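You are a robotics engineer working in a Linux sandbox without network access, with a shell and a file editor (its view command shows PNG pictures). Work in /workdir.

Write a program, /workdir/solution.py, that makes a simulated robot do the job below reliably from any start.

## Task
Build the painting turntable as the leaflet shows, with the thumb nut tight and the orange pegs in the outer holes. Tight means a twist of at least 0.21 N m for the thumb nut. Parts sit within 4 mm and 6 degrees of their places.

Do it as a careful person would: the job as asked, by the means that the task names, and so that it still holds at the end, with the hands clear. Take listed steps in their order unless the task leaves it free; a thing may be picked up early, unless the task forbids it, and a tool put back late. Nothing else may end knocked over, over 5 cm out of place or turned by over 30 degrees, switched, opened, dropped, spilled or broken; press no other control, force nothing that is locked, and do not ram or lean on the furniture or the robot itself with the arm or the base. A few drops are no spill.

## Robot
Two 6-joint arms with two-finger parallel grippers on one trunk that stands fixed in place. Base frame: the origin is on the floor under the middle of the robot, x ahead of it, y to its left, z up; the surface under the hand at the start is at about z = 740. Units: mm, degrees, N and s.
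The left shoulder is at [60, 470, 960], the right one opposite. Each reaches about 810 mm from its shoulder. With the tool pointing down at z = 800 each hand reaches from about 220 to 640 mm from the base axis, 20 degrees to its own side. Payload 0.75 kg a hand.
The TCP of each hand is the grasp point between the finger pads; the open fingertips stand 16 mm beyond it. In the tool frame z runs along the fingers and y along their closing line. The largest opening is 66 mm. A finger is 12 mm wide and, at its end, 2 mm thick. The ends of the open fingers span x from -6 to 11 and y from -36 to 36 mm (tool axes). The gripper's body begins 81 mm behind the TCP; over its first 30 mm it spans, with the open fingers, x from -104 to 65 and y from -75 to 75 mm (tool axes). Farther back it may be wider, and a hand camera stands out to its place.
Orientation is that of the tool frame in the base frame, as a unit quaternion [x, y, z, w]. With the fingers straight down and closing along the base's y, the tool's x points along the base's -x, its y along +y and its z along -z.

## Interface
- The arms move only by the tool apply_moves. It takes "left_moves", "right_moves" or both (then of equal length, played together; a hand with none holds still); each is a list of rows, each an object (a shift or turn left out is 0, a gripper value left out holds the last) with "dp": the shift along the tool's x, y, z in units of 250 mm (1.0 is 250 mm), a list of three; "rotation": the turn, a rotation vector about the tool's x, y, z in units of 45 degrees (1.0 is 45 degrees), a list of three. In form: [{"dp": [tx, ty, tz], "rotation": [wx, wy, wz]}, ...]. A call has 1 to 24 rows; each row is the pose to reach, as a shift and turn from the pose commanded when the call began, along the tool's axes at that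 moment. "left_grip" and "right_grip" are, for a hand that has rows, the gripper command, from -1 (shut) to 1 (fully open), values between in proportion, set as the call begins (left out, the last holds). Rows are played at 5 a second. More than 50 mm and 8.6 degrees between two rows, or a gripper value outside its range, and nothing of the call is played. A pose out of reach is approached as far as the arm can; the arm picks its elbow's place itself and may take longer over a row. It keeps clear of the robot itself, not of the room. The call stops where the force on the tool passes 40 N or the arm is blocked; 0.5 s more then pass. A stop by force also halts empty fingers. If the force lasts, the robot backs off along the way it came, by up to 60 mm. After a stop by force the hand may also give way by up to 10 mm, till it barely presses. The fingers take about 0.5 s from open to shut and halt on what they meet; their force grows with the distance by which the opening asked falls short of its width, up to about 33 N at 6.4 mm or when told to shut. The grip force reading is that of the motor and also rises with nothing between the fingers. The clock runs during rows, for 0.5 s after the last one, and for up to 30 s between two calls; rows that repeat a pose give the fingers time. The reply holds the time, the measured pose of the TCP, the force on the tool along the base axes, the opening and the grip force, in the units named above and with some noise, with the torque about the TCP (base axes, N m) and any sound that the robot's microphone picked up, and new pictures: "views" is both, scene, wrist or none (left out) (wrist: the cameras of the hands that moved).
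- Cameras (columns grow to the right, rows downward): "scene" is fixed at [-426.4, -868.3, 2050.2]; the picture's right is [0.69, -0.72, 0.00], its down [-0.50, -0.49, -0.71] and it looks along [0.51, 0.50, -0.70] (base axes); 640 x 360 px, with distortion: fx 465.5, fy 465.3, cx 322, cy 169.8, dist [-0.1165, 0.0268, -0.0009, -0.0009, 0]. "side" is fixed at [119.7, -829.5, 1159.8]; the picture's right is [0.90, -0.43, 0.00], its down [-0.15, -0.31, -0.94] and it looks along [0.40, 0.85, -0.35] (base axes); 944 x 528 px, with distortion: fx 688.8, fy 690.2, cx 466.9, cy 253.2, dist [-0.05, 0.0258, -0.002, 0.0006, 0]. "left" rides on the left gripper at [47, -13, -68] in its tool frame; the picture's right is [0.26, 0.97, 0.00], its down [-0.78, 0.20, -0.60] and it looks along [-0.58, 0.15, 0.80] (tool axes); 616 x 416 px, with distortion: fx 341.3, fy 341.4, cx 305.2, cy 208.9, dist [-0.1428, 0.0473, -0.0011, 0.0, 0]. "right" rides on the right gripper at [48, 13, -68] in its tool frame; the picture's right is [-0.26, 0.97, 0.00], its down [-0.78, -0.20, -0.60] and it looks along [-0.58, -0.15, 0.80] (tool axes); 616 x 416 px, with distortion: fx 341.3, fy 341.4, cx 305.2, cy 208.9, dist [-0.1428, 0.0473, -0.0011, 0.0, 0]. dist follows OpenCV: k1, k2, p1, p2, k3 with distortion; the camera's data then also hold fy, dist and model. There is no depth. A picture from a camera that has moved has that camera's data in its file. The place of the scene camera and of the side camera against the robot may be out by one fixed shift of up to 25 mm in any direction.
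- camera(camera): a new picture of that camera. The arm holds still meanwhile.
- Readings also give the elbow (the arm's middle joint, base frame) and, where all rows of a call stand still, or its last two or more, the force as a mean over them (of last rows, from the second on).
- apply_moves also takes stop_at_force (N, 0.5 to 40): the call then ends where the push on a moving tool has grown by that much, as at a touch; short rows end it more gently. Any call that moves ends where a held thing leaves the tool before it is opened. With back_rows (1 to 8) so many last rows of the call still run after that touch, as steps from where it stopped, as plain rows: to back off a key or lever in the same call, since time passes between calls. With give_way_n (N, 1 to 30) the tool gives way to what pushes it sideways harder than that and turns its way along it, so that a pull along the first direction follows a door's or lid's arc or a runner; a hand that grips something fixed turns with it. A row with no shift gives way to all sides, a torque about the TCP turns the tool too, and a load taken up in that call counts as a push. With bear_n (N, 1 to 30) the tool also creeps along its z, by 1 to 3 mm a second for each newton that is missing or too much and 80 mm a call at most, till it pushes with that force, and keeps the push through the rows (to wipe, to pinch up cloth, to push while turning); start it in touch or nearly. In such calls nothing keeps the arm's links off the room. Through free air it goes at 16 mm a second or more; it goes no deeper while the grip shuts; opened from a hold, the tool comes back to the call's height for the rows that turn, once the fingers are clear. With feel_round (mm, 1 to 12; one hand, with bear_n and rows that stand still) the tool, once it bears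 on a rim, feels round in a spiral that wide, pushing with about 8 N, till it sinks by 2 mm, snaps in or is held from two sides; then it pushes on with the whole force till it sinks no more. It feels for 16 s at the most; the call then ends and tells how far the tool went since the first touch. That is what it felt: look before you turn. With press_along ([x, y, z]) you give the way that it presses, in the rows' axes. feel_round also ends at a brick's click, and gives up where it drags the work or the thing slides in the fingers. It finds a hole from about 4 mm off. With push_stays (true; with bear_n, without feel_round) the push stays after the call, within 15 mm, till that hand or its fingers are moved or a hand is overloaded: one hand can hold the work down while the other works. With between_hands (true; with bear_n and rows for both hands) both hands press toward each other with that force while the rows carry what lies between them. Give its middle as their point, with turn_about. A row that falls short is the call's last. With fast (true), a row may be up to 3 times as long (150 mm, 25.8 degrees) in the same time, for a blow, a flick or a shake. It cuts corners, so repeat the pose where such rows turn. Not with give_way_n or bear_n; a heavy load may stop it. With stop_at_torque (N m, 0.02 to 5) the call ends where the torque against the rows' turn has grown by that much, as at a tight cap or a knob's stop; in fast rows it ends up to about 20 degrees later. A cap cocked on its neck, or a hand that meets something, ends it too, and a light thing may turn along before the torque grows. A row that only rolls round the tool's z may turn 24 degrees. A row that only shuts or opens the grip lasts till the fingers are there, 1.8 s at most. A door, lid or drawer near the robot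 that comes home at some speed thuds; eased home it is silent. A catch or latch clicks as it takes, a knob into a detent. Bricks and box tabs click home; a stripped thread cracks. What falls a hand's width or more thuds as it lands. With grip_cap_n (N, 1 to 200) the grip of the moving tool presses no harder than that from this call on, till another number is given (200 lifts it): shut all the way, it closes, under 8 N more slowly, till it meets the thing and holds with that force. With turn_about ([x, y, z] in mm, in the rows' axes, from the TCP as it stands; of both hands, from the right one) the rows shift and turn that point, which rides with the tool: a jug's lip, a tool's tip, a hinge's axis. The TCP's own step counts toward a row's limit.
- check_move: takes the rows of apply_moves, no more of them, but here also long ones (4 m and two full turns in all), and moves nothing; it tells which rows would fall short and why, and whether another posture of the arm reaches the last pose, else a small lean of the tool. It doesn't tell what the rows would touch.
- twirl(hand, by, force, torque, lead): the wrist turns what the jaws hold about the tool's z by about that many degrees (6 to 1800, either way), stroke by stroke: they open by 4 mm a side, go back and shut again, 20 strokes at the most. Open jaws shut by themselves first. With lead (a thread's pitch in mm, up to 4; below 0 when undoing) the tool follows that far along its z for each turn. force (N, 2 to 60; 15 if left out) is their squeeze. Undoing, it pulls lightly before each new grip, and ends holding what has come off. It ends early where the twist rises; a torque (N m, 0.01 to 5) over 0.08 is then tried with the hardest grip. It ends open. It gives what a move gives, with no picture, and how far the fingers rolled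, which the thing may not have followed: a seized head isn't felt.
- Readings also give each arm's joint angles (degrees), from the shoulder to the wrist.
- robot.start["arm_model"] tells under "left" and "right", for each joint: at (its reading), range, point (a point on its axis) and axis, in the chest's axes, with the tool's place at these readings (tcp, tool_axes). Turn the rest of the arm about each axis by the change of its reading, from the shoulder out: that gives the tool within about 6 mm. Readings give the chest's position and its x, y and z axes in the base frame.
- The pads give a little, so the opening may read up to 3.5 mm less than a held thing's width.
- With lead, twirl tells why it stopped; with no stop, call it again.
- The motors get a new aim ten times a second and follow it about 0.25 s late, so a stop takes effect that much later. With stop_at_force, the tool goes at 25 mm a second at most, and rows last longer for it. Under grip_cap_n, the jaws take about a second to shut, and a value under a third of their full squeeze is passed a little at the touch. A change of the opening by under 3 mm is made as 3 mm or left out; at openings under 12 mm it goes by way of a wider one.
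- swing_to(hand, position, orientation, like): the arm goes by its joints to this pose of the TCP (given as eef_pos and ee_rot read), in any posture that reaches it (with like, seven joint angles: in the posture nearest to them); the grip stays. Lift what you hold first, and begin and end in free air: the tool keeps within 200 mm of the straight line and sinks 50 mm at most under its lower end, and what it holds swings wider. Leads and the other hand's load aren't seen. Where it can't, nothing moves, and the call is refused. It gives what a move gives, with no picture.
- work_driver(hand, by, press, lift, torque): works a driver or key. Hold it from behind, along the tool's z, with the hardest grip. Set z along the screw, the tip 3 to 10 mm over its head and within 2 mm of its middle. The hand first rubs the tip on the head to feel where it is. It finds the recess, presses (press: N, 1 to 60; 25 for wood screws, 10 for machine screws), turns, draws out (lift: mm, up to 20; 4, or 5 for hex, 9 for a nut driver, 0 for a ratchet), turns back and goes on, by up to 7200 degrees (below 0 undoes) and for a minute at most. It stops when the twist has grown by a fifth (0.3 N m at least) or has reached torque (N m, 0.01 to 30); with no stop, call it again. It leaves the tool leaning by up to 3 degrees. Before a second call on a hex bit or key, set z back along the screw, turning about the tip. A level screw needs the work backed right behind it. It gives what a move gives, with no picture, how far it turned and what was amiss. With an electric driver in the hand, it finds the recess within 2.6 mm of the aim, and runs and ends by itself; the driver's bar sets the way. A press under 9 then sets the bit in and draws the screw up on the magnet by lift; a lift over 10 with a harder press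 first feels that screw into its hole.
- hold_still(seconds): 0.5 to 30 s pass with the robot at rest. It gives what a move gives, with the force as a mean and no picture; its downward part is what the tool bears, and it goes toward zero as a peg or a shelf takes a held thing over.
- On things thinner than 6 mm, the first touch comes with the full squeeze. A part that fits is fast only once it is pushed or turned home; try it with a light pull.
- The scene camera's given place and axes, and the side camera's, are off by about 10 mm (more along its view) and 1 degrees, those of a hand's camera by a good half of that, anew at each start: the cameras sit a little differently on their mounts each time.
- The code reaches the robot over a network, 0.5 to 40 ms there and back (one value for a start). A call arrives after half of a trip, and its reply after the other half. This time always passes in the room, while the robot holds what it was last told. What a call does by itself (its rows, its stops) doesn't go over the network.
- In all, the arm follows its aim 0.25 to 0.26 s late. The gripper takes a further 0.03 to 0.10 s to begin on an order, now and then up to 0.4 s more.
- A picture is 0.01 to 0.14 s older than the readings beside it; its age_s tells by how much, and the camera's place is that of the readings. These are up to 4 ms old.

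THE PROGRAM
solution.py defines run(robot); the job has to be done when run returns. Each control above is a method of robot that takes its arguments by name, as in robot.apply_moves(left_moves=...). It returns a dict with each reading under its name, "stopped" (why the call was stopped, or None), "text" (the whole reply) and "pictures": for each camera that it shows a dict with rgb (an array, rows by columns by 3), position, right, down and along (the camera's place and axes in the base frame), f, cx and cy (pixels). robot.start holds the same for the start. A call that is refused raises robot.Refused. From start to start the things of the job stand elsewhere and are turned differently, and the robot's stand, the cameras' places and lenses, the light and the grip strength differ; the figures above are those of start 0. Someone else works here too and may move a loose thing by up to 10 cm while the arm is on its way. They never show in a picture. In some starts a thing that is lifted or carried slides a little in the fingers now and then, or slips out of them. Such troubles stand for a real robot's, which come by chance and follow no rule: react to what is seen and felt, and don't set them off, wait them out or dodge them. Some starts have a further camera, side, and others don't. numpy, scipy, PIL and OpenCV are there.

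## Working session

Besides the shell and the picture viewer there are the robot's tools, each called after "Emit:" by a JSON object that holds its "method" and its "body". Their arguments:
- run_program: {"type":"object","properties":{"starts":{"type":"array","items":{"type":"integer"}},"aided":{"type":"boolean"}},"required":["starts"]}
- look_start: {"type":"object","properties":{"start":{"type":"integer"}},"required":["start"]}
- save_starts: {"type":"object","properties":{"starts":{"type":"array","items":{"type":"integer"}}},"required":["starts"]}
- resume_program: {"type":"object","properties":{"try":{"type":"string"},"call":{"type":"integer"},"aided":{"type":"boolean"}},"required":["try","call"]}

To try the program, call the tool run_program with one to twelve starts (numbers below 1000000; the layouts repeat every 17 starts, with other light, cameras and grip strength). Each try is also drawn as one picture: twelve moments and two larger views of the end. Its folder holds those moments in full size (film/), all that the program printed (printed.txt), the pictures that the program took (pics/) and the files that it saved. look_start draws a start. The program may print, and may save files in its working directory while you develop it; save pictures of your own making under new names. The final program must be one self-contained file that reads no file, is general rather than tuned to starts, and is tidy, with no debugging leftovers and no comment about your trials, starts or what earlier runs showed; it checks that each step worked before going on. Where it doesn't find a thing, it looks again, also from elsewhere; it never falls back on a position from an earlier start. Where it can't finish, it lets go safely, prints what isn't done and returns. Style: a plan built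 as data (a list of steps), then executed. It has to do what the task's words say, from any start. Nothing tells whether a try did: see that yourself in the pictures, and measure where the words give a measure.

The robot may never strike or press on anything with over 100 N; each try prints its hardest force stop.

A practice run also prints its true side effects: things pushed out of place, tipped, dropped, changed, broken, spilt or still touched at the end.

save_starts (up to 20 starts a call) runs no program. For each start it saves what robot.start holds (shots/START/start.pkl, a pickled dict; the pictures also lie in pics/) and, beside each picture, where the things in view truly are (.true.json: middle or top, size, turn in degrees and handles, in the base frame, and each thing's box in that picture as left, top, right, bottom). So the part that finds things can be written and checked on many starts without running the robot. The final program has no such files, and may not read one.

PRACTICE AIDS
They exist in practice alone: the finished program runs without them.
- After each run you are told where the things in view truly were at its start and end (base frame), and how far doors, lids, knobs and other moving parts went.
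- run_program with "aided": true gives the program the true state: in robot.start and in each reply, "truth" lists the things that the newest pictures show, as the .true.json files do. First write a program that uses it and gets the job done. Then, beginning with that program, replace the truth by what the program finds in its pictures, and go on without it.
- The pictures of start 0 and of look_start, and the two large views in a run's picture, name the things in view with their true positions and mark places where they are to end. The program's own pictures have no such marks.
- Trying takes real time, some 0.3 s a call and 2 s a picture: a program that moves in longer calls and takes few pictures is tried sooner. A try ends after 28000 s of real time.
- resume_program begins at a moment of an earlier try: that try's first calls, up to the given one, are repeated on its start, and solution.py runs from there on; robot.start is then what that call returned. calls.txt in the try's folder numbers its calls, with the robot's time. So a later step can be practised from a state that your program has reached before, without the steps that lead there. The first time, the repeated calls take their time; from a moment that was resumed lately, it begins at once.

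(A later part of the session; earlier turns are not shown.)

```bash
cd /workdir && cat src/c_shapes.py src/d_picture.py
```

```text
# ---------------------------------------------------------------- shapes

MOST_FACES = 18
FAR = 30.0


def solid(corners):
    """The face planes of a convex body, padded to one length."""
    planes = np.unique(ConvexHull(corners).equations.round(5), axis=0)
    return planes[np.arange(MOST_FACES) % len(planes)]


def cuboid(xs, ys, zs):
    return np.array(list(itertools.product(xs, ys, zs)), float)


def ring(radius, z, count, x=0.0, y=0.0):
    angles = np.arange(count) * 2 * np.pi / count
    return np.c_[x + radius * np.cos(angles), y + radius * np.sin(angles), np.full(count, z)]


def distance_to(solids, points):
    """For each point, about how far it lies outside the nearest of the solids."""
    return (solids[..., :3] @ points.T + solids[..., 3:]).max(1).min(0)


class Shape:
    """A rigid thing: convex solids, edges that a camera sees, and coloured spots."""

    def __init__(self, name, colour=None, spacing=2.0):
        self.name, self.colour, self.spacing = name, colour, spacing
        self.solids = np.zeros((0, MOST_FACES, 4))
        self.skin = np.zeros((0, 3))
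        self.edges = np.zeros((0, 7))
        self.spots = np.zeros((0, 3))
        self.drums = []

    def body(self, corners):
        self.solids = np.r_[self.solids, [solid(corners)]]
        self.skin = np.r_[self.skin, corners]

    def samples(self, a, b, weight):
        a, b = np.array(a, float), np.array(b, float)
        count = max(1, round(norm(b - a) / self.spacing))
        points = a + (b - a) * (np.arange(count)[:, None] + 0.5) / count
        return np.c_[points, np.tile(np.r_[unit(b - a), weight], (count, 1))]

    def line(self, a, b, weight=1.0):
        self.edges = np.r_[self.edges, self.samples(a, b, weight)]

    def loop(self, corners, weight=1.0):
        for a, b in zip(corners, np.roll(corners, -1, 0)):
            self.line(a, b, weight)

    def rectangle(self, xs, ys, z, weight=1.0):
        self.loop(cuboid(xs, ys, [z])[[0, 1, 3, 2]], weight)

    def circle(self, radius, z, x=0.0, y=0.0, weight=1.0):
        count = max(10, round(2 * np.pi * radius / self.spacing))
        tangents = np.cross(UP, ring(1, 0, count))
        self.edges = np.r_[self.edges, np.c_[ring(radius, z, count, x, y), tangents,
                                             np.full(count, weight)]]

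    def block(self, xs, ys, zs, top=1.0, sides=0.5, bottom=0.5):
        self.body(cuboid(xs, ys, zs))
        self.rectangle(xs, ys, zs[1], top)
        self.rectangle(xs, ys, zs[0], bottom)
        for x, y in itertools.product(xs, ys):
            self.line((x, y, zs[0]), (x, y, zs[1]), sides)

    def drum(self, radius, zs, top=1.0, sides=1.0, bottom=1.0):
        self.body(np.r_[ring(radius, zs[0], 16), ring(radius, zs[1], 16)])
        self.circle(radius, zs[1], weight=top)
        self.circle(radius, zs[0], weight=bottom)
        self.drums.append((radius, zs, sides))

    def paint(self, *points):
        self.spots = np.vstack([self.spots, *points])

    def join(self, other, pose):
        self.solids = np.r_[self.solids, other.solids_at(pose)]
        self.skin = np.r_[self.skin, put(pose, other.skin)]
        points, directions, weights = np.split(other.edges, [3, 6], 1)
        self.edges = np.r_[self.edges, np.c_[put(pose, points), directions @ pose[:3, :3].T, weights]]

    def outline(self, eye):
        """The edge samples as seen from the eye: point, direction and weight."""
        edges = [self.edges]
        for radius, zs, weight in self.drums:
            if norm(eye[:2]) > 1.5 * radius:
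                half = np.degrees(np.arccos(radius / norm(eye[:2])))
                for angle in bearing_of(eye) + np.array([half, -half]):
                    ends = put(turn('z', angle), cuboid([radius], [0], zs))
                    edges.append(self.samples(*ends, weight))
        edges = np.vstack(edges)
        return edges[edges[:, 6] > 0]

    def span_at(self, pose):
        """How far it measures across when seen from above."""
        points = put(pose, self.skin)[:, :2]
        return 2 * norm(points - points.mean(0), axis=1).max()

    def solids_at(self, pose):
        return self.solids @ inv(pose)

    def points_at(self, pose):
        return put(pose, np.r_[self.skin, self.edges[:, :3]])

    def gap_to(self, points):
        """How near these points, given in its own axes, come to it; FAR at the most."""
        near = np.all((points > self.skin.min(0) - FAR) & (points < self.skin.max(0) + FAR), axis=1)
        return min(distance_to(self.solids, points[near]).min(), FAR) if near.any() else FAR


BASE_HEIGHT, SOCKETS, PIN_HEIGHT, PIN_WIDTH = 28.0, 100.0, 29.0, 9.8
BEARING_HEIGHT, HUB_BODY, HUB_HEIGHT = 9.0, 26.0, 48.0
ARM_HEIGHT, ARM_WIDTH, OUTER_HOLE = 12.0, 22.0, 72.0
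PEG_PIN, PEG_COLLAR, PEG_HEIGHT = 10.0, 16.0, 33.0
NUT_HEIGHT, NUT_WIDTH = 16.0, 31.0
POST_HEIGHT = 96.0
PANEL_HALF, PANEL_HEIGHT = 94.0, 80.0
STRIP_HEIGHT = 17.0


def base_shape():
    """Its origin is the middle of the top face; the other parts' is at the bottom."""
    shape = Shape('base', 'grey', 5.0)
    shape.block((-120, 120), (-120, 120), (-BASE_HEIGHT, 0), sides=0, bottom=0.2)
    for x, y in itertools.product((-SOCKETS, SOCKETS), repeat=2):
        shape.rectangle((x - 12, x + 12), (y - 12, y + 12), 0)
    shape.spacing = 2.0
    shape.drum(PIN_WIDTH / 2, (0, PIN_HEIGHT - 3), top=0, bottom=0.5)
    return shape


def bearing_shape():
    shape = Shape('bearing', 'red')
    shape.drum(15, (0, 9), top=0.5, sides=0.2, bottom=0.2)
    shape.circle(12.5, 9)
    shape.circle(8, 9)
    shape.paint(ring(10.3, 9, 20))
    return shape


def hub_shape():
    shape = Shape('hub', 'grey', 2.5)
    shape.drum(29, (0, HUB_BODY), sides=0.2, bottom=0.2)
    shape.spacing = 2.0
    shape.drum(4, (HUB_BODY, HUB_HEIGHT), top=0.3, sides=0.7, bottom=0.5)
    for x, y in itertools.product((-16, 16), repeat=2):
        shape.block((x - 4, x + 4), (y - 4, y + 4), (HUB_BODY, HUB_BODY + 8), 0.6, 0.6, 0.6)
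    shape.paint(ring(26, HUB_BODY, 20), ring(12, HUB_BODY, 8))
    return shape


def cross_arm_shape():
    """With its notch up."""
    shape = Shape('cross arm', 'wood', 3.0)
    for sign in (-1, 1):
        xs = sorted((sign * 11.3, sign * 85))
        shape.block(xs, (-11, 11), (0, ARM_HEIGHT), top=0, sides=0.4, bottom=0)
        shape.line((sign * 11.3, -11, ARM_HEIGHT), (sign * 11.3, 11, ARM_HEIGHT), 0.6)
        for z in (0, ARM_HEIGHT):
            shape.line((sign * 85, -11, z), (sign * 85, 11, z))
            for x, radius in itertools.product((46, OUTER_HOLE), (3.2, 4.6)):
                sunk = (4.6 - radius) * (1 if z == 0 else -1)
                shape.circle(radius, z + sunk, sign * x, weight=0.5)
            shape.paint(cuboid(sign * np.array([18, 28, 36, 55, 63, 81]), (-7, 7), [z]))
        shape.line((-85, sign * 11, 0), (85, sign * 11, 0))
        for y in (-11, 11):
            shape.line((xs[0], y, ARM_HEIGHT), (xs[1], y, ARM_HEIGHT))
    shape.block((-11.3, 11.3), (-11, 11), (0, 6), top=0.4, sides=0, bottom=0)
    shape.circle(4.6, 0)
    shape.circle(4.6, 6, weight=0.6)
    return shape


def nut_shape():
    shape = Shape('thumb nut', 'black')
    rims = [put(turn('z', 15), ring(16.1, z, 12)) for z in (2.6, NUT_HEIGHT)]
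    shape.body(np.vstack(rims))
    shape.body(np.r_[ring(8, 0, 8), ring(8, 2.6, 8)])
    shape.drums.append((15.9, (2.6, NUT_HEIGHT), 0.5))
    for rim, weight in zip(rims, (0.7, 1.0)):
        shape.loop(rim, weight)
    shape.circle(4.2, NUT_HEIGHT, weight=0.7)
    shape.paint(ring(11, NUT_HEIGHT, 14), ring(15.6, 9, 12))
    return shape


def peg_shape():
    shape = Shape('peg', 'orange', 1.5)
    shape.drum(2.9, (0, PEG_PIN), top=0, sides=0.7, bottom=0.3)
    shape.drum(9, (PEG_PIN, PEG_COLLAR), top=0.7)
    shape.drum(6.5, (PEG_COLLAR, PEG_HEIGHT), bottom=0.3)
    shape.paint(ring(4, PEG_HEIGHT, 6), ring(9, 13, 10), ring(7.7, PEG_COLLAR, 8),
                ring(6.5, 21, 8), ring(6.5, 29, 8))
    return shape


def strip_shape():
    shape = Shape('peg strip', 'wood', 4.0)
    shape.block((-95, 95), (-20, 20), (0, STRIP_HEIGHT))
    for x in (-67.5, -22.5, 22.5, 67.5):
        shape.circle(3.6, STRIP_HEIGHT, x, weight=0.5)
    shape.paint(cuboid(np.linspace(-88, 88, 9), (-15, 15), [STRIP_HEIGHT]))
    return shape


def post_shape():
    shape = Shape('post', 'grey', 1.8)
    shape.body(cuboid((-10, 10), (-10, 10), (0, POST_HEIGHT)))
    side = [(10, -10, 0), (10, -2.4, 0), (5, -2.4, 0), (5, 2.4, 0), (10, 2.4, 0)]
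    section = np.vstack([put(turn('z', angle), side) for angle in (0, 90, 180, 270)])
    shape.loop(section + UP * POST_HEIGHT)
    shape.loop(section, 0.6)
    shape.spacing = 5.0
    for x, y, _ in section[np.abs(section).max(1) > 9]:
        shape.line((x, y, 0), (x, y, POST_HEIGHT), 0.7)
    shape.paint(*[cuboid((-r, r), (-r, r), (0, POST_HEIGHT)) for r in (2, 5, 8)])
    return shape


def panel_shape():
    shape = Shape('panel', 'blue', 4.0)
    half = np.array([(PANEL_HALF - 4, 0, 0), (PANEL_HALF, 0, 4), (PANEL_HALF, 0, PANEL_HEIGHT - 4),
                     (PANEL_HALF - 4, 0, PANEL_HEIGHT)])
    faces = [np.r_[half, half[::-1] * (-1, 1, 1)] + (0, y, 0) for y in (-1.5, 1.5)]
    shape.body(np.vstack(faces))
    for face in faces:
        for a, b, weight in zip(face, np.roll(face, -1, 0), (1, 0.7, 1, 1, 1, 0.7, 1, 0.3)):
            shape.line(a, b, weight)
    shape.spacing = 1.5
    for a, b in zip(*faces):
        shape.line(a, b)
    shape.paint(cuboid(spread(88, 8), [0], [PANEL_HEIGHT]), cuboid(spread(80, 40), (-1.5, 1.5), (30, 65)))
    return shape


def leaflet_shape():
    """Its origin is the middle of the sheet's lower edge."""
    shape = Shape('leaflet', 'grey', 8.0)
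    foot, top = cuboid([0], (-210, 210), [0]), cuboid([148.5], (210, -210), [257.2])
    shape.loop(np.r_[foot, top])
    shape.body(np.r_[foot, top, top * (1, 1, 0)])
    return shape


def block_shape(name, xs, ys, zs, spacing):
    shape = Shape(name, spacing=spacing)
    shape.block(xs, ys, zs)
    return shape


def finger_pieces(width, side):
    """The corners of the convex pieces of one finger, in the tool's axes."""
    sections = [((-1.7, 8.3), (-0.2, 1.3), 15.8), ((-9.2, 12.7), (1.8, 10.4), -5),
                ((-20.2, 18.8), (4.5, 23.5), -34), ((-29.2, 28.8), (6, 30), -50),
                ((-22, 22), (6, 30), -76)]
    slices = [cuboid(xs, side * (np.array(ys) + width / 2), [z]) for xs, ys, z in sections]
    return [np.r_[a, b] for a, b in zip(slices, slices[1:])]


def fingertips_shape(width):
    shape = Shape('fingertips', spacing=1.2)
    for side in (-1, 1):
        outline = np.array([(-12.6, 2.9, -14.8), (-1.6, -0.2, 16), (8.3, -0.2, 16),
                            (8.3, 1.2, 16), (12.5, 10.3, -4.8)])
        outline[:, 1] = side * (outline[:, 1] + width / 2)
        for a, b, weight in zip(outline, outline[1:], (0.3, 2.0, 0.0, 0.6)):
            shape.line(a, b, weight)
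    return shape


@lru_cache(None)
def hand_shape(width):
    """The fingers, the rail, both camera housings and the wrist."""
    shape = Shape('hand', spacing=7.0)
    pieces = finger_pieces(width, -1) + finger_pieces(width, 1)
    pieces += [cuboid((-24, 24), (-77, 77), (-100, -76)), cuboid((20, 65), (-24, 24), (-95, -72)),
               cuboid((-118, -40), (-26, 26), (-140, -97)), cuboid((-40, 40), (-40, 40), (-230, -100))]
    for corners in pieces:
        shape.body(corners)
        for i, j in itertools.combinations(range(8), 2):
            if i ^ j in (1, 2, 4):
                shape.line(corners[i], corners[j])
    return shape


BASE, BEARING, HUB, CROSS_ARM = base_shape(), bearing_shape(), hub_shape(), cross_arm_shape()
NUT, PEG, STRIP, POST, PANEL = nut_shape(), peg_shape(), strip_shape(), post_shape(), panel_shape()
LEAFLET = leaflet_shape()
RACK = block_shape('rack', (-72, 72), (-73, 73), (0, 28), 12.0)
STAND = block_shape('robot stand', (-300, 178), (-700, 700), (0, 98), 500.0)
NO_SOLIDS = np.zeros((0, MOST_FACES, 4))


# ---------------------------------------------------------------- pictures

COLOUR_MIX = np.array([[0.33, 0.34, 0.33], [0.8, -0.8, 0.0], [0.0, -0.6, 0.6]], np.float32)

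# The ranges of log(red / green), log(blue / green) and brightness, against the base's white.
COLOURS = {
    'red': ((0.6, 9), (-0.45, 0.3), (0.2, 9)),
    'orange': ((0.5, 9), (-9, -0.4), (0.15, 9)),
    'wood': ((0.05, 0.58), (-9, -0.17), (0.2, 9)),
    'grey': ((-0.1, 0.12), (-0.08, 0.2), (0.2, 9)),
    'black': ((-0.16, 0.3), (-0.3, 0.4), (-1, 0.33)),
    'blue': ((-9, -0.05), (0.18, 9), (0.0, 9)),
}


def camera_pose(picture):
    u, _, v = np.linalg.svd(np.array([picture['right'], picture['down'], picture['along']]).T)
    pose = shift(*picture['position'])
    pose[:3, :3] = u @ v
    return pose


def sample(image, pixels):
    """The image at these pixels, given as rows by columns by 2; 0 outside it."""
    pixels = np.asarray(pixels, np.float32)
    return cv2.remap(image, pixels[..., 0], pixels[..., 1], cv2.INTER_LINEAR)


def cover(mask, pixels):
    """Clears the convex patch of a mask that these pixels span."""
    cv2.fillConvexPoly(mask, cv2.convexHull(np.clip(pixels, -9999, 9999).round().astype(np.int32)), 0)


class Picture:
    """A picture of a hand camera, with the arm's state when it was taken."""

    def __init__(self, arm):
        data = arm.reply['pictures'][arm.side]
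        self.arm, self.joints, self.width = arm, arm.joints.copy(), arm.width
        self.rgb = np.ascontiguousarray(data['rgb'])
        self.focal = np.array([data['f'], data.get('fy', data['f'])])
        self.centre = np.array([data['cx'], data['cy']])
        self.distortion = data.get('dist', np.zeros(5))
        self.place()

    def place(self, hide_fingers=True):
        """Sets the camera's pose and the fingers' mask from the calibration."""
        self.tool = self.arm.pose_at(self.joints)
        self.pose = self.tool @ self.arm.mount
        Picture.grain.cache_clear()
        free = np.ones(self.rgb.shape[:2], np.uint8)
        if hide_fingers:
            for side in (-1, 1):
                for corners in finger_pieces(self.width, side)[:3]:
                    cover(free, self.project(put(self.tool, corners), reach=1.1))
        self.free = cv2.erode(free, np.ones((5, 5)), borderValue=0)

    def project(self, points, reach=2.0):
        local = (points - at(self.pose)) @ self.pose[:3, :3]
        flat = local[..., :2] / np.maximum(local[..., 2:], 3.0)
        x, y = flat[..., 0], flat[..., 1]
        k1, k2, p1, p2, _ = self.distortion
        r = np.minimum(x * x + y * y, reach)
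        skew = np.stack([2 * p1 * x * y + p2 * (r + 2 * x * x),
                         2 * p2 * x * y + p1 * (r + 2 * y * y)], -1)
        flat = flat * (1 + k1 * r + k2 * r * r)[..., None] + skew * (r < reach)[..., None]
        return flat * self.focal + self.centre

    def scale(self, point):
        """Pixels to the mm at this point."""
        return self.focal[0] / max(norm(point - at(self.pose)), 30.0)

    def in_view(self, points):
        return sample(self.free, self.project(points)[None])[0] > 0

    def unblocked(self, points, solids):
        """Whether the camera's ray to each point misses all the solids."""
        if not len(solids):
            return np.ones(len(points), bool)
        eye = at(self.pose)
        outside = (solids[..., :3] @ eye + solids[..., 3] + 0.3)[..., None]
        slope = solids[..., :3] @ (points - eye).T
        share = -outside / np.where(np.abs(slope) < 1e-9, 1e-9, slope)
        enters = np.where(slope < 0, share, 0).max(1)
        leaves = np.where(slope >= 0, share, 1).min(1)
        return ~((enters > 0) & (enters < np.minimum(leaves, 1))).any(0)

    @lru_cache(6)
    def mixed(self):
        return cv2.GaussianBlur(self.rgb.astype(np.float32) @ COLOUR_MIX.T, (0, 0), 0.6)

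    @lru_cache(16)
    def grain(self, blur):
        """How clear an edge is at each pixel, times (cos, sin) of twice its direction."""
        if blur:
            return cv2.GaussianBlur(self.grain(0), (0, 0), blur) * np.float32(0.8 + 0.4 * blur)
        level = 8 * (self.mixed()[..., :1] + 25)
        gx, gy = cv2.Sobel(self.mixed(), -1, 1, 0) / level, cv2.Sobel(self.mixed(), -1, 0, 1) / level
        total = np.ones(3, np.float32)
        xx, yy, xy = (gx * gx) @ total, (gy * gy) @ total, (gx * gy) @ total
        return np.dstack([xx - yy, 2 * xy]) * (self.free / (xx + yy + 0.05 ** 2))[..., None]

    @lru_cache(24)
    def colour(self, name):
        """How well each pixel has the named colour, from 0 to 1."""
        smooth = cv2.GaussianBlur(self.rgb, (0, 0), 0.8)
        red, green, blue = cv2.split(smooth / self.arm.white.astype(np.float32) + 0.02)
        measures = np.log(red / green), np.log(blue / green), np.maximum(np.maximum(red, green), blue)
        share = self.free.astype(np.float32)
        for values, (low, high), soft in zip(measures, COLOURS[name], (0.08, 0.08, 0.1)):
            share *= np.clip(0.5 + np.minimum(values - low, high - values) / soft, 0, 1)
        if name == 'grey':
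            share[smooth.min(2) > 235] = 1
        return share

    def edge_near(self, pixels, normals, reach):
        """How far along each normal the best edge lies, and whether there is one."""
        steps = np.arange(-reach - 1.5, reach + 1.6, 0.5)
        lines = pixels[:, None] + steps[:, None] * normals[:, None]
        along = normals[:, None, ::-1] * (1, -1)
        profile = sum(sample(self.mixed(), lines + k * along) for k in (-1, 0, 1)) / 3
        change = norm(profile[:, 4:] - profile[:, :-4], axis=2)
        clear = (change / (profile[:, 2:-2, 0] + 25))[:, 1:-1]
        before, here, after = change[:, :-2], change[:, 1:-1], change[:, 2:]
        peak = (here >= before) & (here > after) & (here > 5) & (clear > 0.06)
        peak &= sample(self.free, lines[:, 3:-3]) > 0
        steps = steps[3:-3]
        merit = peak * np.sqrt(np.minimum(clear, 0.6)) * np.exp(-(steps / reach) ** 2)
        best = np.arange(len(pixels)), merit.argmax(1)
        bend = np.minimum(before[best] - 2 * here[best] + after[best], -1e-6)
        return steps[best[1]] + 0.25 * (before[best] - after[best]) / bend, merit[best] > 0


class Sight:
    """What one picture can show of a shape at a pose, and how that shifts with the pose."""

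    def __init__(self, picture, shape, pose, others=NO_SOLIDS):
        self.picture, self.shape = picture, shape
        edges = shape.outline(put(inv(pose), at(picture.pose)))
        points = put(pose, np.r_[edges[:, :3], shape.spots])
        seen = picture.unblocked(points, shape.solids_at(pose))
        self.whole = edges[seen[:len(edges)], 6].sum()
        seen &= picture.in_view(points)
        if seen.any():
            seen[seen] = picture.unblocked(points[seen], others)
        self.edges, self.spots = edges[seen[:len(edges)]], shape.spots[seen[len(edges):]]
        self.weights = self.edges[:, 6]

    def trace(self, points, pose, pivot):
        """The points' pixels, and their change with a small step in the pivot's axes."""
        points = put(pose, points)
        moved = self.picture.project(points + 0.1 * np.r_[[[0, 0, 0]], pivot[:3, :3].T][:, None])
        slopes = (moved[1:] - moved[0]).transpose(1, 2, 0) / 0.1
        turns = np.radians(np.cross(put(inv(pivot), points)[:, None], slopes))
        return moved[0], np.concatenate([slopes, turns], 2)

    def trace_edges(self, pose, pivot):
        pixels, slopes = self.trace(self.edges[:, :3], pose, pivot)
        along = np.einsum('nij,nj->ni', slopes[..., :3], self.edges[:, 3:6] @ (inv(pivot) @ pose)[:3, :3].T)
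        return pixels, unit(along[:, ::-1] * (1, -1)), slopes

    def sharpness(self, pose, frame):
        """How well a shift in the frame's xz plane would show, in its worst direction."""
        if len(self.edges) < 5:
            return 0.0
        _, normals, slopes = self.trace_edges(pose, frame)
        rows = np.einsum('ni,nij->nj', normals, slopes)[:, [0, 2]]
        return np.linalg.eigvalsh((rows.T * self.weights) @ rows)[0]


@dataclass
class Fit:
    pose: np.ndarray
    match: float          # the share of the visible edges that were found where expected
    seen: float           # the share of the edges that the best picture could show
    tint: float           # how well the spots have the shape's colour
    certainty: np.ndarray  # the information matrix of a step in the pivot's axes

    def good(self, match=0.5, seen=0.2, tint=0.4):
        return self.match >= match and self.seen >= seen and self.tint >= tint

    def sure(self, seen):
        """Enough for a thing that is expected there; shade may hide its edges, and glare its colour."""
        return any(self.good(match, seen, tint) for match, tint in ((0.35, 0.7), (0.45, 0.25), (0.6, 0.0)))


def grid(**halves):
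    """Steps on a grid; each named axis has its half range and spacing."""
    axes = [spread(*halves[name]) if name in halves else [0.0]
            for name in ('x', 'y', 'z', 'rx', 'ry', 'rz')]
    return np.array(list(itertools.product(*axes)))


def seek(shape, poses, pictures, steps, fineness, others=NO_SOLIDS, pivot=None):
    """The best of the poses, each tried with all the small steps, and its score."""
    best = -np.inf, poses[0]
    for pose in poses:
        frame = shift(*at(pose)) if pivot is None else pivot
        lines, spots, weight, count = np.zeros(len(steps)), np.zeros(len(steps)), 15.0, 3.0
        for picture in pictures:
            sight = Sight(picture, shape, pose, others)
            if len(sight.edges) < 5:
                continue
            blur = 2.0 ** np.clip(round(np.log2(0.6 * fineness * picture.scale(at(pose)))), 0, 3)
            pixels, normals, slopes = sight.trace_edges(pose, frame)
            wanted = np.c_[normals[:, 0] ** 2 - normals[:, 1] ** 2, 2 * normals.prod(1)]
            grain = sample(picture.grain(blur), pixels + np.tensordot(steps, slopes, (1, 2)))
            lines += np.minimum((grain * wanted).sum(2), 0.8) @ sight.weights
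            weight += sight.weights.sum()
            if len(sight.spots):
                pixels, slopes = sight.trace(sight.spots, pose, frame)
                spots += sample(picture.colour(shape.colour),
                                pixels + np.tensordot(steps, slopes, (1, 2))).sum(1)
                count += len(pixels)
        scores = lines / weight + 0.5 * spots / count
        if scores.max() > best[0]:
            best = scores.max(), frame @ motion(steps[scores.argmax()]) @ inv(frame) @ pose
    return best[1], best[0]


def refine(views, pose, doubt, others=NO_SOLIDS, pivot=None, reach=2.0, expected=None):
    """Draws a pose onto the edges in the views, which are pairs of picture and shape.

    doubt is how far the pose, or the expected one, may be out along and about the
    pivot's axes; reach is how far, in mm, the edges are first looked for.
    """
    pivot = shift(*at(pose)) if pivot is None else pivot
    start = pose if expected is None else expected
    prior, step = np.diag(1 / np.square(doubt)), step_of(inv(pivot) @ pose @ inv(start) @ pivot)
    for share in (1.0, 0.7, 0.5, 0.3, 0.0, 0.0):
        if share in (1.0, 0.3):
            sights = [Sight(picture, shape, pose, others) for picture, shape in views]
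            sights = [sight for sight in sights if len(sight.edges) >= 5]
        if not sights:
            return Fit(start, 0.0, 0.0, 0.0, np.zeros((6, 6)))
        found = []
        for sight in sights:
            pixels, normals, slopes = sight.trace_edges(pose, pivot)
            span = round(max(2.0, share * reach * sight.picture.scale(at(pivot))))
            offsets, there = sight.picture.edge_near(pixels, normals, span)
            found.append(np.c_[np.einsum('ni,nij->nj', normals, slopes), offsets,
                               there * sight.weights, np.full(len(pixels), 0.4 * span)])
        rows, offsets, weights, width = np.split(np.vstack(found), [6, 7, 8], 1)
        change = np.zeros(6)
        for _ in range(4):
            misses = offsets - rows @ change[:, None]
            weighted = rows * weights / (1 + (misses / width) ** 2) ** 2
            certainty = weighted.T @ rows
            change = np.linalg.solve(certainty + prior, weighted.T @ offsets[:, 0] - prior @ step)
        step += change
        pose = pivot @ motion(step) @ inv(pivot) @ start
    tints = [sample(s.picture.colour(s.shape.colour), s.picture.project(put(pose, s.spots))[None])[0]
             for s in sights if len(s.spots)]
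    return Fit(pose, weights[np.abs(misses) < 1.2].sum() / sum(s.weights.sum() for s in sights),
               max(s.weights.sum() / s.whole for s in sights),
               np.concatenate(tints).mean() if tints else 1.0, certainty)
```

```bash
cd /workdir && cat src/e_calibration.py src/f_finding.py
```

```text
# ---------------------------------------------------------------- calibration

def carried(pose):
    """Takes a small step in a frame at this pose to the same step in the outer axes."""
    turned = pose[:3, :3]
    lever = np.radians(np.cross(at(pose), turned.T).T)
    return np.block([[turned, lever], [np.zeros((3, 3)), turned]])


class Calibration:
    """Finds each arm's joint offsets, camera mount and footing from the fingers and the base."""

    ARM_DOUBT = [1.2, 1.0, 1.0, 2.5, 2.5, 2.5] + [7.0, 7.0, 7.0, 0.8, 0.8, 0.8] + [1.0, 2.0, 0.6, 0.3, 0.35, 0.01]
    BASE_DOUBT = [60.0, 60.0, 2.0, 6.0]
    STRAY = np.array([0.35, 0.35, 0.35, 0.06, 0.06, 0.06])

    def __init__(self, arms):
        self.arms = arms
        self.given = [arm.mount.copy() for arm in arms]
        self.doubts = np.tile(self.ARM_DOUBT, len(arms))
        self.values = np.zeros(len(self.doubts))
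        self.places = []
        self.sightings = {}

    def new_place(self, pose):
        """The base stands somewhere else from now on."""
        self.places.append(level(pose, TABLE + BASE_HEIGHT))
        self.values = np.r_[self.values, np.zeros(4)]
        self.doubts = np.r_[self.doubts, self.BASE_DOUBT]

    @property
    def knows_base(self):
        return any(place is not None for _, _, place, _, _ in self.sightings.values())

    def base(self, place=-1, values=None):
        values = (self.values if values is None else values)[len(self.ARM_DOUBT) * len(self.arms):].reshape(-1, 4)
        return shift(*values[place, :3]) @ self.places[place] @ turn('z', values[place, 3])

    def note(self, key, picture, place, fit, stray):
        """Keeps where the camera was against the base (or the fingers: place None)."""
        to_camera = carried(inv(picture.pose) @ fit.pose)
        scatter = to_camera @ inv(fit.certainty + 1e-3 * np.eye(6)) @ to_camera.T
        weight = np.linalg.cholesky(inv(scatter + np.diag(stray ** 2))).T
        self.sightings[key] = (self.arms.index(picture.arm), picture.joints, place,
                               inv(picture.pose) @ fit.pose, weight)

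    def see_fingers(self, pictures):
        arm = pictures[0].arm
        for picture in pictures:
            picture.place(hide_fingers=False)
            picture.pose = arm.mount.copy()
        pose = np.eye(4)
        if arm.side not in self.sightings:
            shape, first = fingertips_shape(pictures[0].width), pictures[:1]
            for half, fineness in ((21.0, 1.5), (3.0, 0.5)):
                steps = grid(x=(half, fineness), y=(half, fineness))
                depths = [shift(z=z) @ pose for z in spread(half, 2 * fineness)]
                pose, _ = seek(shape, depths, first, steps, fineness, pivot=np.eye(4))
        views = [(picture, fingertips_shape(picture.width)) for picture in pictures]
        fit = refine(views, pose, [3, 3, 3, 1, 0.5, 1.5], pivot=pose, reach=1.5)
        if fit.match > 0.5:
            self.note(arm.side, pictures[0], None, fit, np.array([0.15, 0.15, 0.15, 0.2, 0.2, 0.1]))
            self.solve()
        for picture in pictures:
            picture.place()
        return fit.match > 0.5

    def see_base(self, picture, swing):
        """Fits the base, which may seem to be out by this many degrees."""
        picture.place()
        pose = self.base()
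        while swing > 0.5:
            fineness = max(swing / 12, 0.2)
            steps = grid(rx=(swing, fineness), ry=(swing, fineness))
            middle = shift(*at(pose))
            depths = [between(middle, shift(*at(picture.pose)), share) @ inv(middle) @ pose @ turn('z', yaw)
                      for share in spread(swing / 250, 0.02) for yaw in spread(swing / 2, 2.0)]
            pose, _ = seek(BASE, depths, [picture], steps, 5 * fineness, pivot=picture.pose)
            doubt = [10, 10, 10, swing / 2, swing / 2, swing / 2]
            pose = refine([(picture, BASE)], pose, doubt, pivot=pose, reach=10 * fineness).pose
            swing /= 4
        fit = refine([(picture, BASE)], pose, [5, 5, 5, 2, 2, 2], pivot=pose, reach=2.5)
        self.sightings.pop(tuple(picture.joints), None)
        if fit.good(0.6, 0.25):
            self.note(tuple(picture.joints), picture, len(self.places) - 1, fit, self.STRAY)
            self.solve()
        return fit

    def agrees(self, picture):
        misses = dict(zip(self.sightings, self.misses(self.values)))
        return norm(misses.get(tuple(picture.joints), np.inf)) < 6.5

    def see_white(self, pictures):
        points = put(self.base(), cuboid(spread(75, 30), spread(75, 30), [0]))
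        colours = [sample(picture.rgb, picture.project(points[picture.in_view(points)])[None])[0]
                   for picture in pictures if picture.in_view(points).any()]
        colours = np.vstack(colours).astype(float)
        colours = colours[colours.max(1) <= np.percentile(colours.max(1), 40)]
        pictures[0].arm.white = colours.mean(0) * 1.05

    def settings(self, values):
        """For each arm its joints' offsets, its camera's mount and its footing."""
        for arm, given, own in zip(self.arms, self.given, np.split(values, [18, 36])):
            yield own[:6], given @ motion(own[6:12]), shift(*arm.shoulder) @ motion(own[12:]) @ shift(*-arm.shoulder)

    def misses(self, values):
        result, settings = [], list(self.settings(values))
        for index, joints, place, seen, weight in self.sightings.values():
            offsets, camera, footing = settings[index]
            if place is not None:
                tool = footing @ self.arms[index].chain(joints + offsets)[-1]
                camera = inv(self.base(place, values)) @ tool @ camera
            result.append(weight @ step_of(seen @ camera))
        return np.array(result)

    def solve(self):
        for _ in range(2):
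            misses = self.misses(self.values)
            slopes = np.stack([(self.misses(self.values + 0.01 * nudge) - misses) / 0.01
                               for nudge in np.eye(len(self.values))], 2)
            change = np.zeros(len(self.values))
            for tolerance in (1e6, 100, 30, 10, 4, 4):
                trust = 1 / (1 + np.square(misses + slopes @ change).mean(1) / tolerance)
                normal = np.einsum('n,nij,nik->jk', trust, slopes, slopes) + np.diag(self.doubts ** -2)
                pull = np.einsum('n,nij,ni->j', trust, slopes, misses) + self.values / self.doubts ** 2
                change = -np.linalg.solve(normal, pull)
            self.values = self.values + change
        for arm, setting in zip(self.arms, self.settings(self.values)):
            arm.offsets, arm.mount, arm.footing = setting


# ---------------------------------------------------------------- the parts

def turns(period, step):
    return [turn('z', angle) for angle in np.arange(0, period, step)]


@dataclass(eq=False)
class Kind:
    """How parts of one kind are found and held."""
    shape: Shape
    count: int
    side: str          # the arm on whose side they lie
    top: float         # the height at which their colour shows from above
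    patch: tuple       # the length and width of that patch
    stances: list      # the ways in which one may rest on the table under the patch
    alike: list = ()   # the turns after which it is the same
    grips: list = ()   # its width between the fingers, and where their tips come down to, facing along y
    far_grips: list = ()   # further ones, good enough to draw it nearer
    holes: tuple = ()  # where along its x it can be raked nearer with the fingertips
    feet: tuple = ((0, 0, 0),)   # the points that must enter its seat


AS_IS = [np.eye(4)]
ROUND = turns(360, 15)
FLIPPED = shift(z=ARM_HEIGHT) @ turn('x', 180)
PEG_LYING = shift(z=8.9) @ turn('y', 98.5) @ shift(z=-PEG_HEIGHT / 2)
POST_LYING = shift(z=10) @ turn('y', 90) @ shift(z=-POST_HEIGHT / 2)

STRIPS = Kind(STRIP, 1, 'right', STRIP_HEIGHT, (190, 40), AS_IS)
CROSS_ARMS = Kind(CROSS_ARM, 2, 'right', ARM_HEIGHT, (170, 22), AS_IS + [FLIPPED], turns(360, 180),
                  [(ARM_WIDTH, side @ shift(-34, 0, 2.5)) for side in AS_IS + [FLIPPED]],
                  [(ARM_WIDTH, side @ shift(-60, 0, 2.5)) for side in AS_IS + [FLIPPED]], (-OUTER_HOLE, OUTER_HOLE))
HUBS = Kind(HUB, 1, 'right', HUB_BODY, (58, 58), turns(90, 10), turns(360, 90),
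            [(58, yaw @ shift(z=10)) for yaw in turns(90, 15)],
            [(8, yaw @ shift(z=HUB_BODY + 10)) for yaw in turns(90, 15)])
BEARINGS = Kind(BEARING, 1, 'right', 9, (25, 25), AS_IS, ROUND, [(30, shift(z=1.5))], holes=(0,))
NUTS = Kind(NUT, 1, 'right', NUT_HEIGHT, (31, 31), turns(30, 10), turns(360, 30),
            [(NUT_WIDTH, shift(-TIP[0], 0, 4))], holes=(0,))
PEGS = Kind(PEG, 4, 'right', 20, (18, 18), AS_IS + [shift(z=7)] + [yaw @ PEG_LYING for yaw in turns(360, 20)],
            ROUND, [(13, shift(z=PEG_COLLAR + 4.5))])
PANELS = Kind(PANEL, 4, 'left', 8 + PANEL_HEIGHT, (188, 5), [shift(z=8)], turns(360, 180),
              [(3, shift(z=PANEL_HEIGHT - 22))], feet=((-92, 0, 0), (92, 0, 0)))
POSTS = Kind(POST, 4, 'left', POST_HEIGHT, (20, 20), turns(90, 10), turns(360, 90),
             [(20, shift(z=POST_HEIGHT - 25))],
             [(20 * np.abs(yaw[0]).sum(), yaw @ shift(z=POST_HEIGHT - 15)) for yaw in turns(90, 15)])
KINDS = {kind.shape: kind for kind in (STRIPS, CROSS_ARMS, HUBS, BEARINGS, NUTS, PEGS, PANELS, POSTS)}
TURNING = (HUB, CROSS_ARM, NUT, PEG)

# How parts may come to rest after a fall: a post on its side, or the others on the base.
FALLEN = [replace(POSTS, top=20, patch=(POST_HEIGHT, 20), stances=[POST_LYING])]
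FALLEN += [replace(kind, top=kind.top + BASE_HEIGHT, stances=[lifted(pose, BASE_HEIGHT) for pose in kind.stances])
           for kind in (CROSS_ARMS, BEARINGS, NUTS, PEGS)]


@dataclass(eq=False)
class Thing:
    shape: Shape
    pose: np.ndarray
    fitted: bool = False

    @property
    def kind(self):
        return KINDS[self.shape]

    @property
    def middle(self):
        return put(self.pose, (self.shape.skin.min(0) + self.shape.skin.max(0)) / 2)


def joined(things):
    """Several things as one, in the axes of the first."""
    shape = Shape('joined')
    for thing in things:
        shape.join(thing.shape, inv(things[0].pose) @ thing.pose)
    return Thing(shape, things[0].pose)


class Bench:
    """What is known to stand on the table."""

    def __init__(self):
        self.base = Thing(BASE, np.eye(4), fitted=True)
        self.things = [self.base, Thing(STAND, shift(z=TABLE))]

    def loose(self, shape):
        return [thing for thing in self.things if thing.shape is shape and not thing.fitted]

    def fitted(self, shape):
        """In the order in which they were fitted."""
        return [thing for thing in self.things if thing.shape is shape and thing.fitted]

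    def add_fitted(self, thing, pose):
        self.things.remove(thing)
        self.things.append(thing)
        thing.pose, thing.fitted = pose, True

    def move_base(self, pose):
        change = pose @ inv(self.base.pose)
        for thing in self.things:
            if thing.fitted:
                thing.pose = change @ thing.pose

    def spin(self, degrees):
        """The hub has turned, with all that it carries."""
        change = self.base.pose @ turn('z', degrees) @ inv(self.base.pose)
        for thing in self.turning():
            thing.pose = change @ thing.pose

    def turning(self):
        return [thing for shape in TURNING for thing in self.fitted(shape)]

    def standing(self):
        return [self.base] + self.fitted(POST)

    def solids(self, *without):
        """All that can hide a thing from a camera."""
        return np.vstack([NO_SOLIDS] + [thing.shape.solids_at(thing.pose) for thing in self.things
                                        if thing not in without and thing.shape is not RACK])

    def clearance(self, shape, pose, without=(), further=()):
        """How near a shape at this pose comes to the things on the table."""
        gap = FAR
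        for thing in [*self.things, *further]:
            if thing not in without:
                relative = inv(thing.pose) @ pose
                gap = min(gap, thing.shape.gap_to(shape.points_at(relative)),
                          shape.gap_to(thing.shape.points_at(inv(relative))))
        return gap


# ---------------------------------------------------------------- finding things

CELL = 2.0
AREAS = {'right': ((200, 840), (-560, 170)), 'left': ((200, 860), (90, 560))}


def patch_filter(patch, yaw):
    """Answers to a patch of this size and turn that stands out from its surroundings."""
    offsets = np.arange(-(patch[0] // 4) - 6, patch[0] // 4 + 7) * CELL
    x, y, _ = np.abs(put(turn('z', -yaw), cuboid(offsets, offsets, [0]))).T
    outside = np.hypot(x, y) - patch[0] / 2
    if patch[0] != patch[1]:
        outside = np.maximum(x - patch[0] / 2, y - patch[1] / 2)
    inner, rim = outside <= 0, (outside > 2) & (outside < 10)
    return np.float32(inner / inner.sum() - rim / rim.sum()).reshape(len(offsets), -1)


def candidates(kind, pictures, known):
    """The likeliest places of a kind, from its colour as seen from above."""
    xs, ys = [np.arange(*span, CELL) for span in AREAS[kind.side]]
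    points = np.dstack(np.meshgrid(xs, ys, [TABLE + kind.top], indexing='ij'))
    total, weight = 0.0, 0.05
    for picture in pictures:
        unexplained = np.ones_like(picture.free)
        for thing in known:
            if thing.shape.colour == kind.shape.colour and thing.shape is not kind.shape:
                cover(unexplained, picture.project(thing.shape.points_at(thing.pose)))
        pixels = picture.project(points)
        sharpness = (300 / norm(points - at(picture.pose), axis=2)) ** 4
        sharpness *= sample(cv2.erode(unexplained, np.ones((5, 5))), pixels)
        total = total + sharpness * sample(picture.colour(kind.shape.colour), pixels)
        weight = weight + sharpness * sample(picture.free, pixels)
    plan = np.float32(total / weight)
    yaws = [0] if kind.patch[0] == kind.patch[1] else np.arange(0, 180, min(4, kind.patch[1] / 2))
    best, best_yaw = np.full(plan.shape, -1.0), np.zeros(plan.shape)
    for yaw in yaws:
        answer = cv2.filter2D(plan, -1, patch_filter(kind.patch, yaw))
        best_yaw[answer > best] = yaw
        best = np.maximum(best, answer)
    for _ in range(kind.count + 4):
        cell = np.unravel_index(best.argmax(), best.shape)
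        if best[cell] < 0.1:
            return
        place = shift(*points[cell][:2], TABLE) @ turn('z', best_yaw[cell])
        local = np.abs(put(inv(place), points))
        best[(local[..., 0] < kind.patch[0] / 2 + 8) & (local[..., 1] < kind.patch[1] / 2 + 8)] = -1
        yield place


def best_views(shape, pose, pictures, others, count=4):
    def worth(picture):
        sight = Sight(picture, shape, pose, others)
        return sight.weights.sum() / max(sight.whole, 1) * picture.scale(at(pose))
    return sorted(pictures, key=worth, reverse=True)[:count]


RESTING = [3, 3, 1, 0.01, 0.01, 5]


def examine(shape, stances, pictures, others, half, swing=4.0, doubt=RESTING):
    """The best fit of a resting thing within half mm and swing degrees of one of the stances."""
    def steps(pose, half, swing, fineness):
        if shape in (BEARING, PEG) and abs(pose[2, 2]) > 0.9:
            swing = 0.0
        return grid(x=(half, fineness), y=(half, fineness), rz=(swing, 100 / span * fineness))

    span = shape.span_at(stances[0])
    pictures = best_views(shape, stances[0], pictures, others)
    rough = sorted((seek(shape, [pose], pictures, steps(pose, half, swing, 2.0), 2.0, others)
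                    for pose in stances), key=lambda found: -found[1])
    fits = []
    for pose, score in rough[:3]:
        if score > 0.8 * rough[0][1] or not fits:
            pose, _ = seek(shape, [pose], pictures, steps(pose, 3, 500 / span, 1.0), 1.0, others)
            fits.append(refine([(picture, shape) for picture in pictures], pose, doubt, others, reach=1.5))
    return max(fits, key=lambda fit: (fit.match + 0.3 * fit.tint) * min(1, fit.seen / 0.4))


def find(kind, pictures, bench):
    """Adds the missing parts of a kind to the bench; returns places that may hide more."""
    doubtful = []
    for place in candidates(kind, pictures, bench.things):
        known = [thing for thing in bench.things if thing.shape is kind.shape]
        if len(known) == kind.count:
            break
        spot = at(place) + UP * (kind.top - 2)
        if any(thing.shape.gap_to(put(inv(thing.pose), [spot])) < 6 for thing in known):
            continue
        others = bench.solids()
        stances = [place @ stance for stance in kind.stances]
        stances = [pose for pose in stances if distance_to(others, Thing(kind.shape, pose).middle[None]) > 0]
        if stances:
            swing = 4.0 if kind.patch[0] != kind.patch[1] else 0.0
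            fit = examine(kind.shape, stances, pictures, others, 8.0, swing)
            fit.pose[2, 3] = min(stances, key=lambda pose: norm((pose - fit.pose)[2] * (9, 9, 9, 1)))[2, 3]
            thing = Thing(kind.shape, fit.pose)
            note('  find', kind.shape.name, fit)  # dbg
            if fit.good(0.56, 0.3, 0.3) and all(norm(thing.middle - other.middle) > 14 for other in known):
                bench.things.append(thing)
            elif fit.tint > 0.3:
                doubtful.append((fit.match + 0.3 * fit.tint, spot))
    return [spot for _, spot in sorted(doubtful, key=lambda entry: -entry[0])]


def find_leaflet(pictures, bench):
    middle = shift(165, 0, 6 - BASE_HEIGHT) @ bench.base.pose
    pictures = best_views(LEAFLET, middle, pictures, bench.solids(), 6)
    pose, _ = seek(LEAFLET, [shift(y=y) @ middle for y in spread(100, 50)], pictures,
                   grid(x=(48, 4), y=(28, 4), rz=(9, 1.5)), 4.0, bench.solids())
    return refine([(picture, LEAFLET) for picture in pictures], pose, [5, 5, 1, 0.01, 1, 3],
                  bench.solids(), reach=5.0)
```

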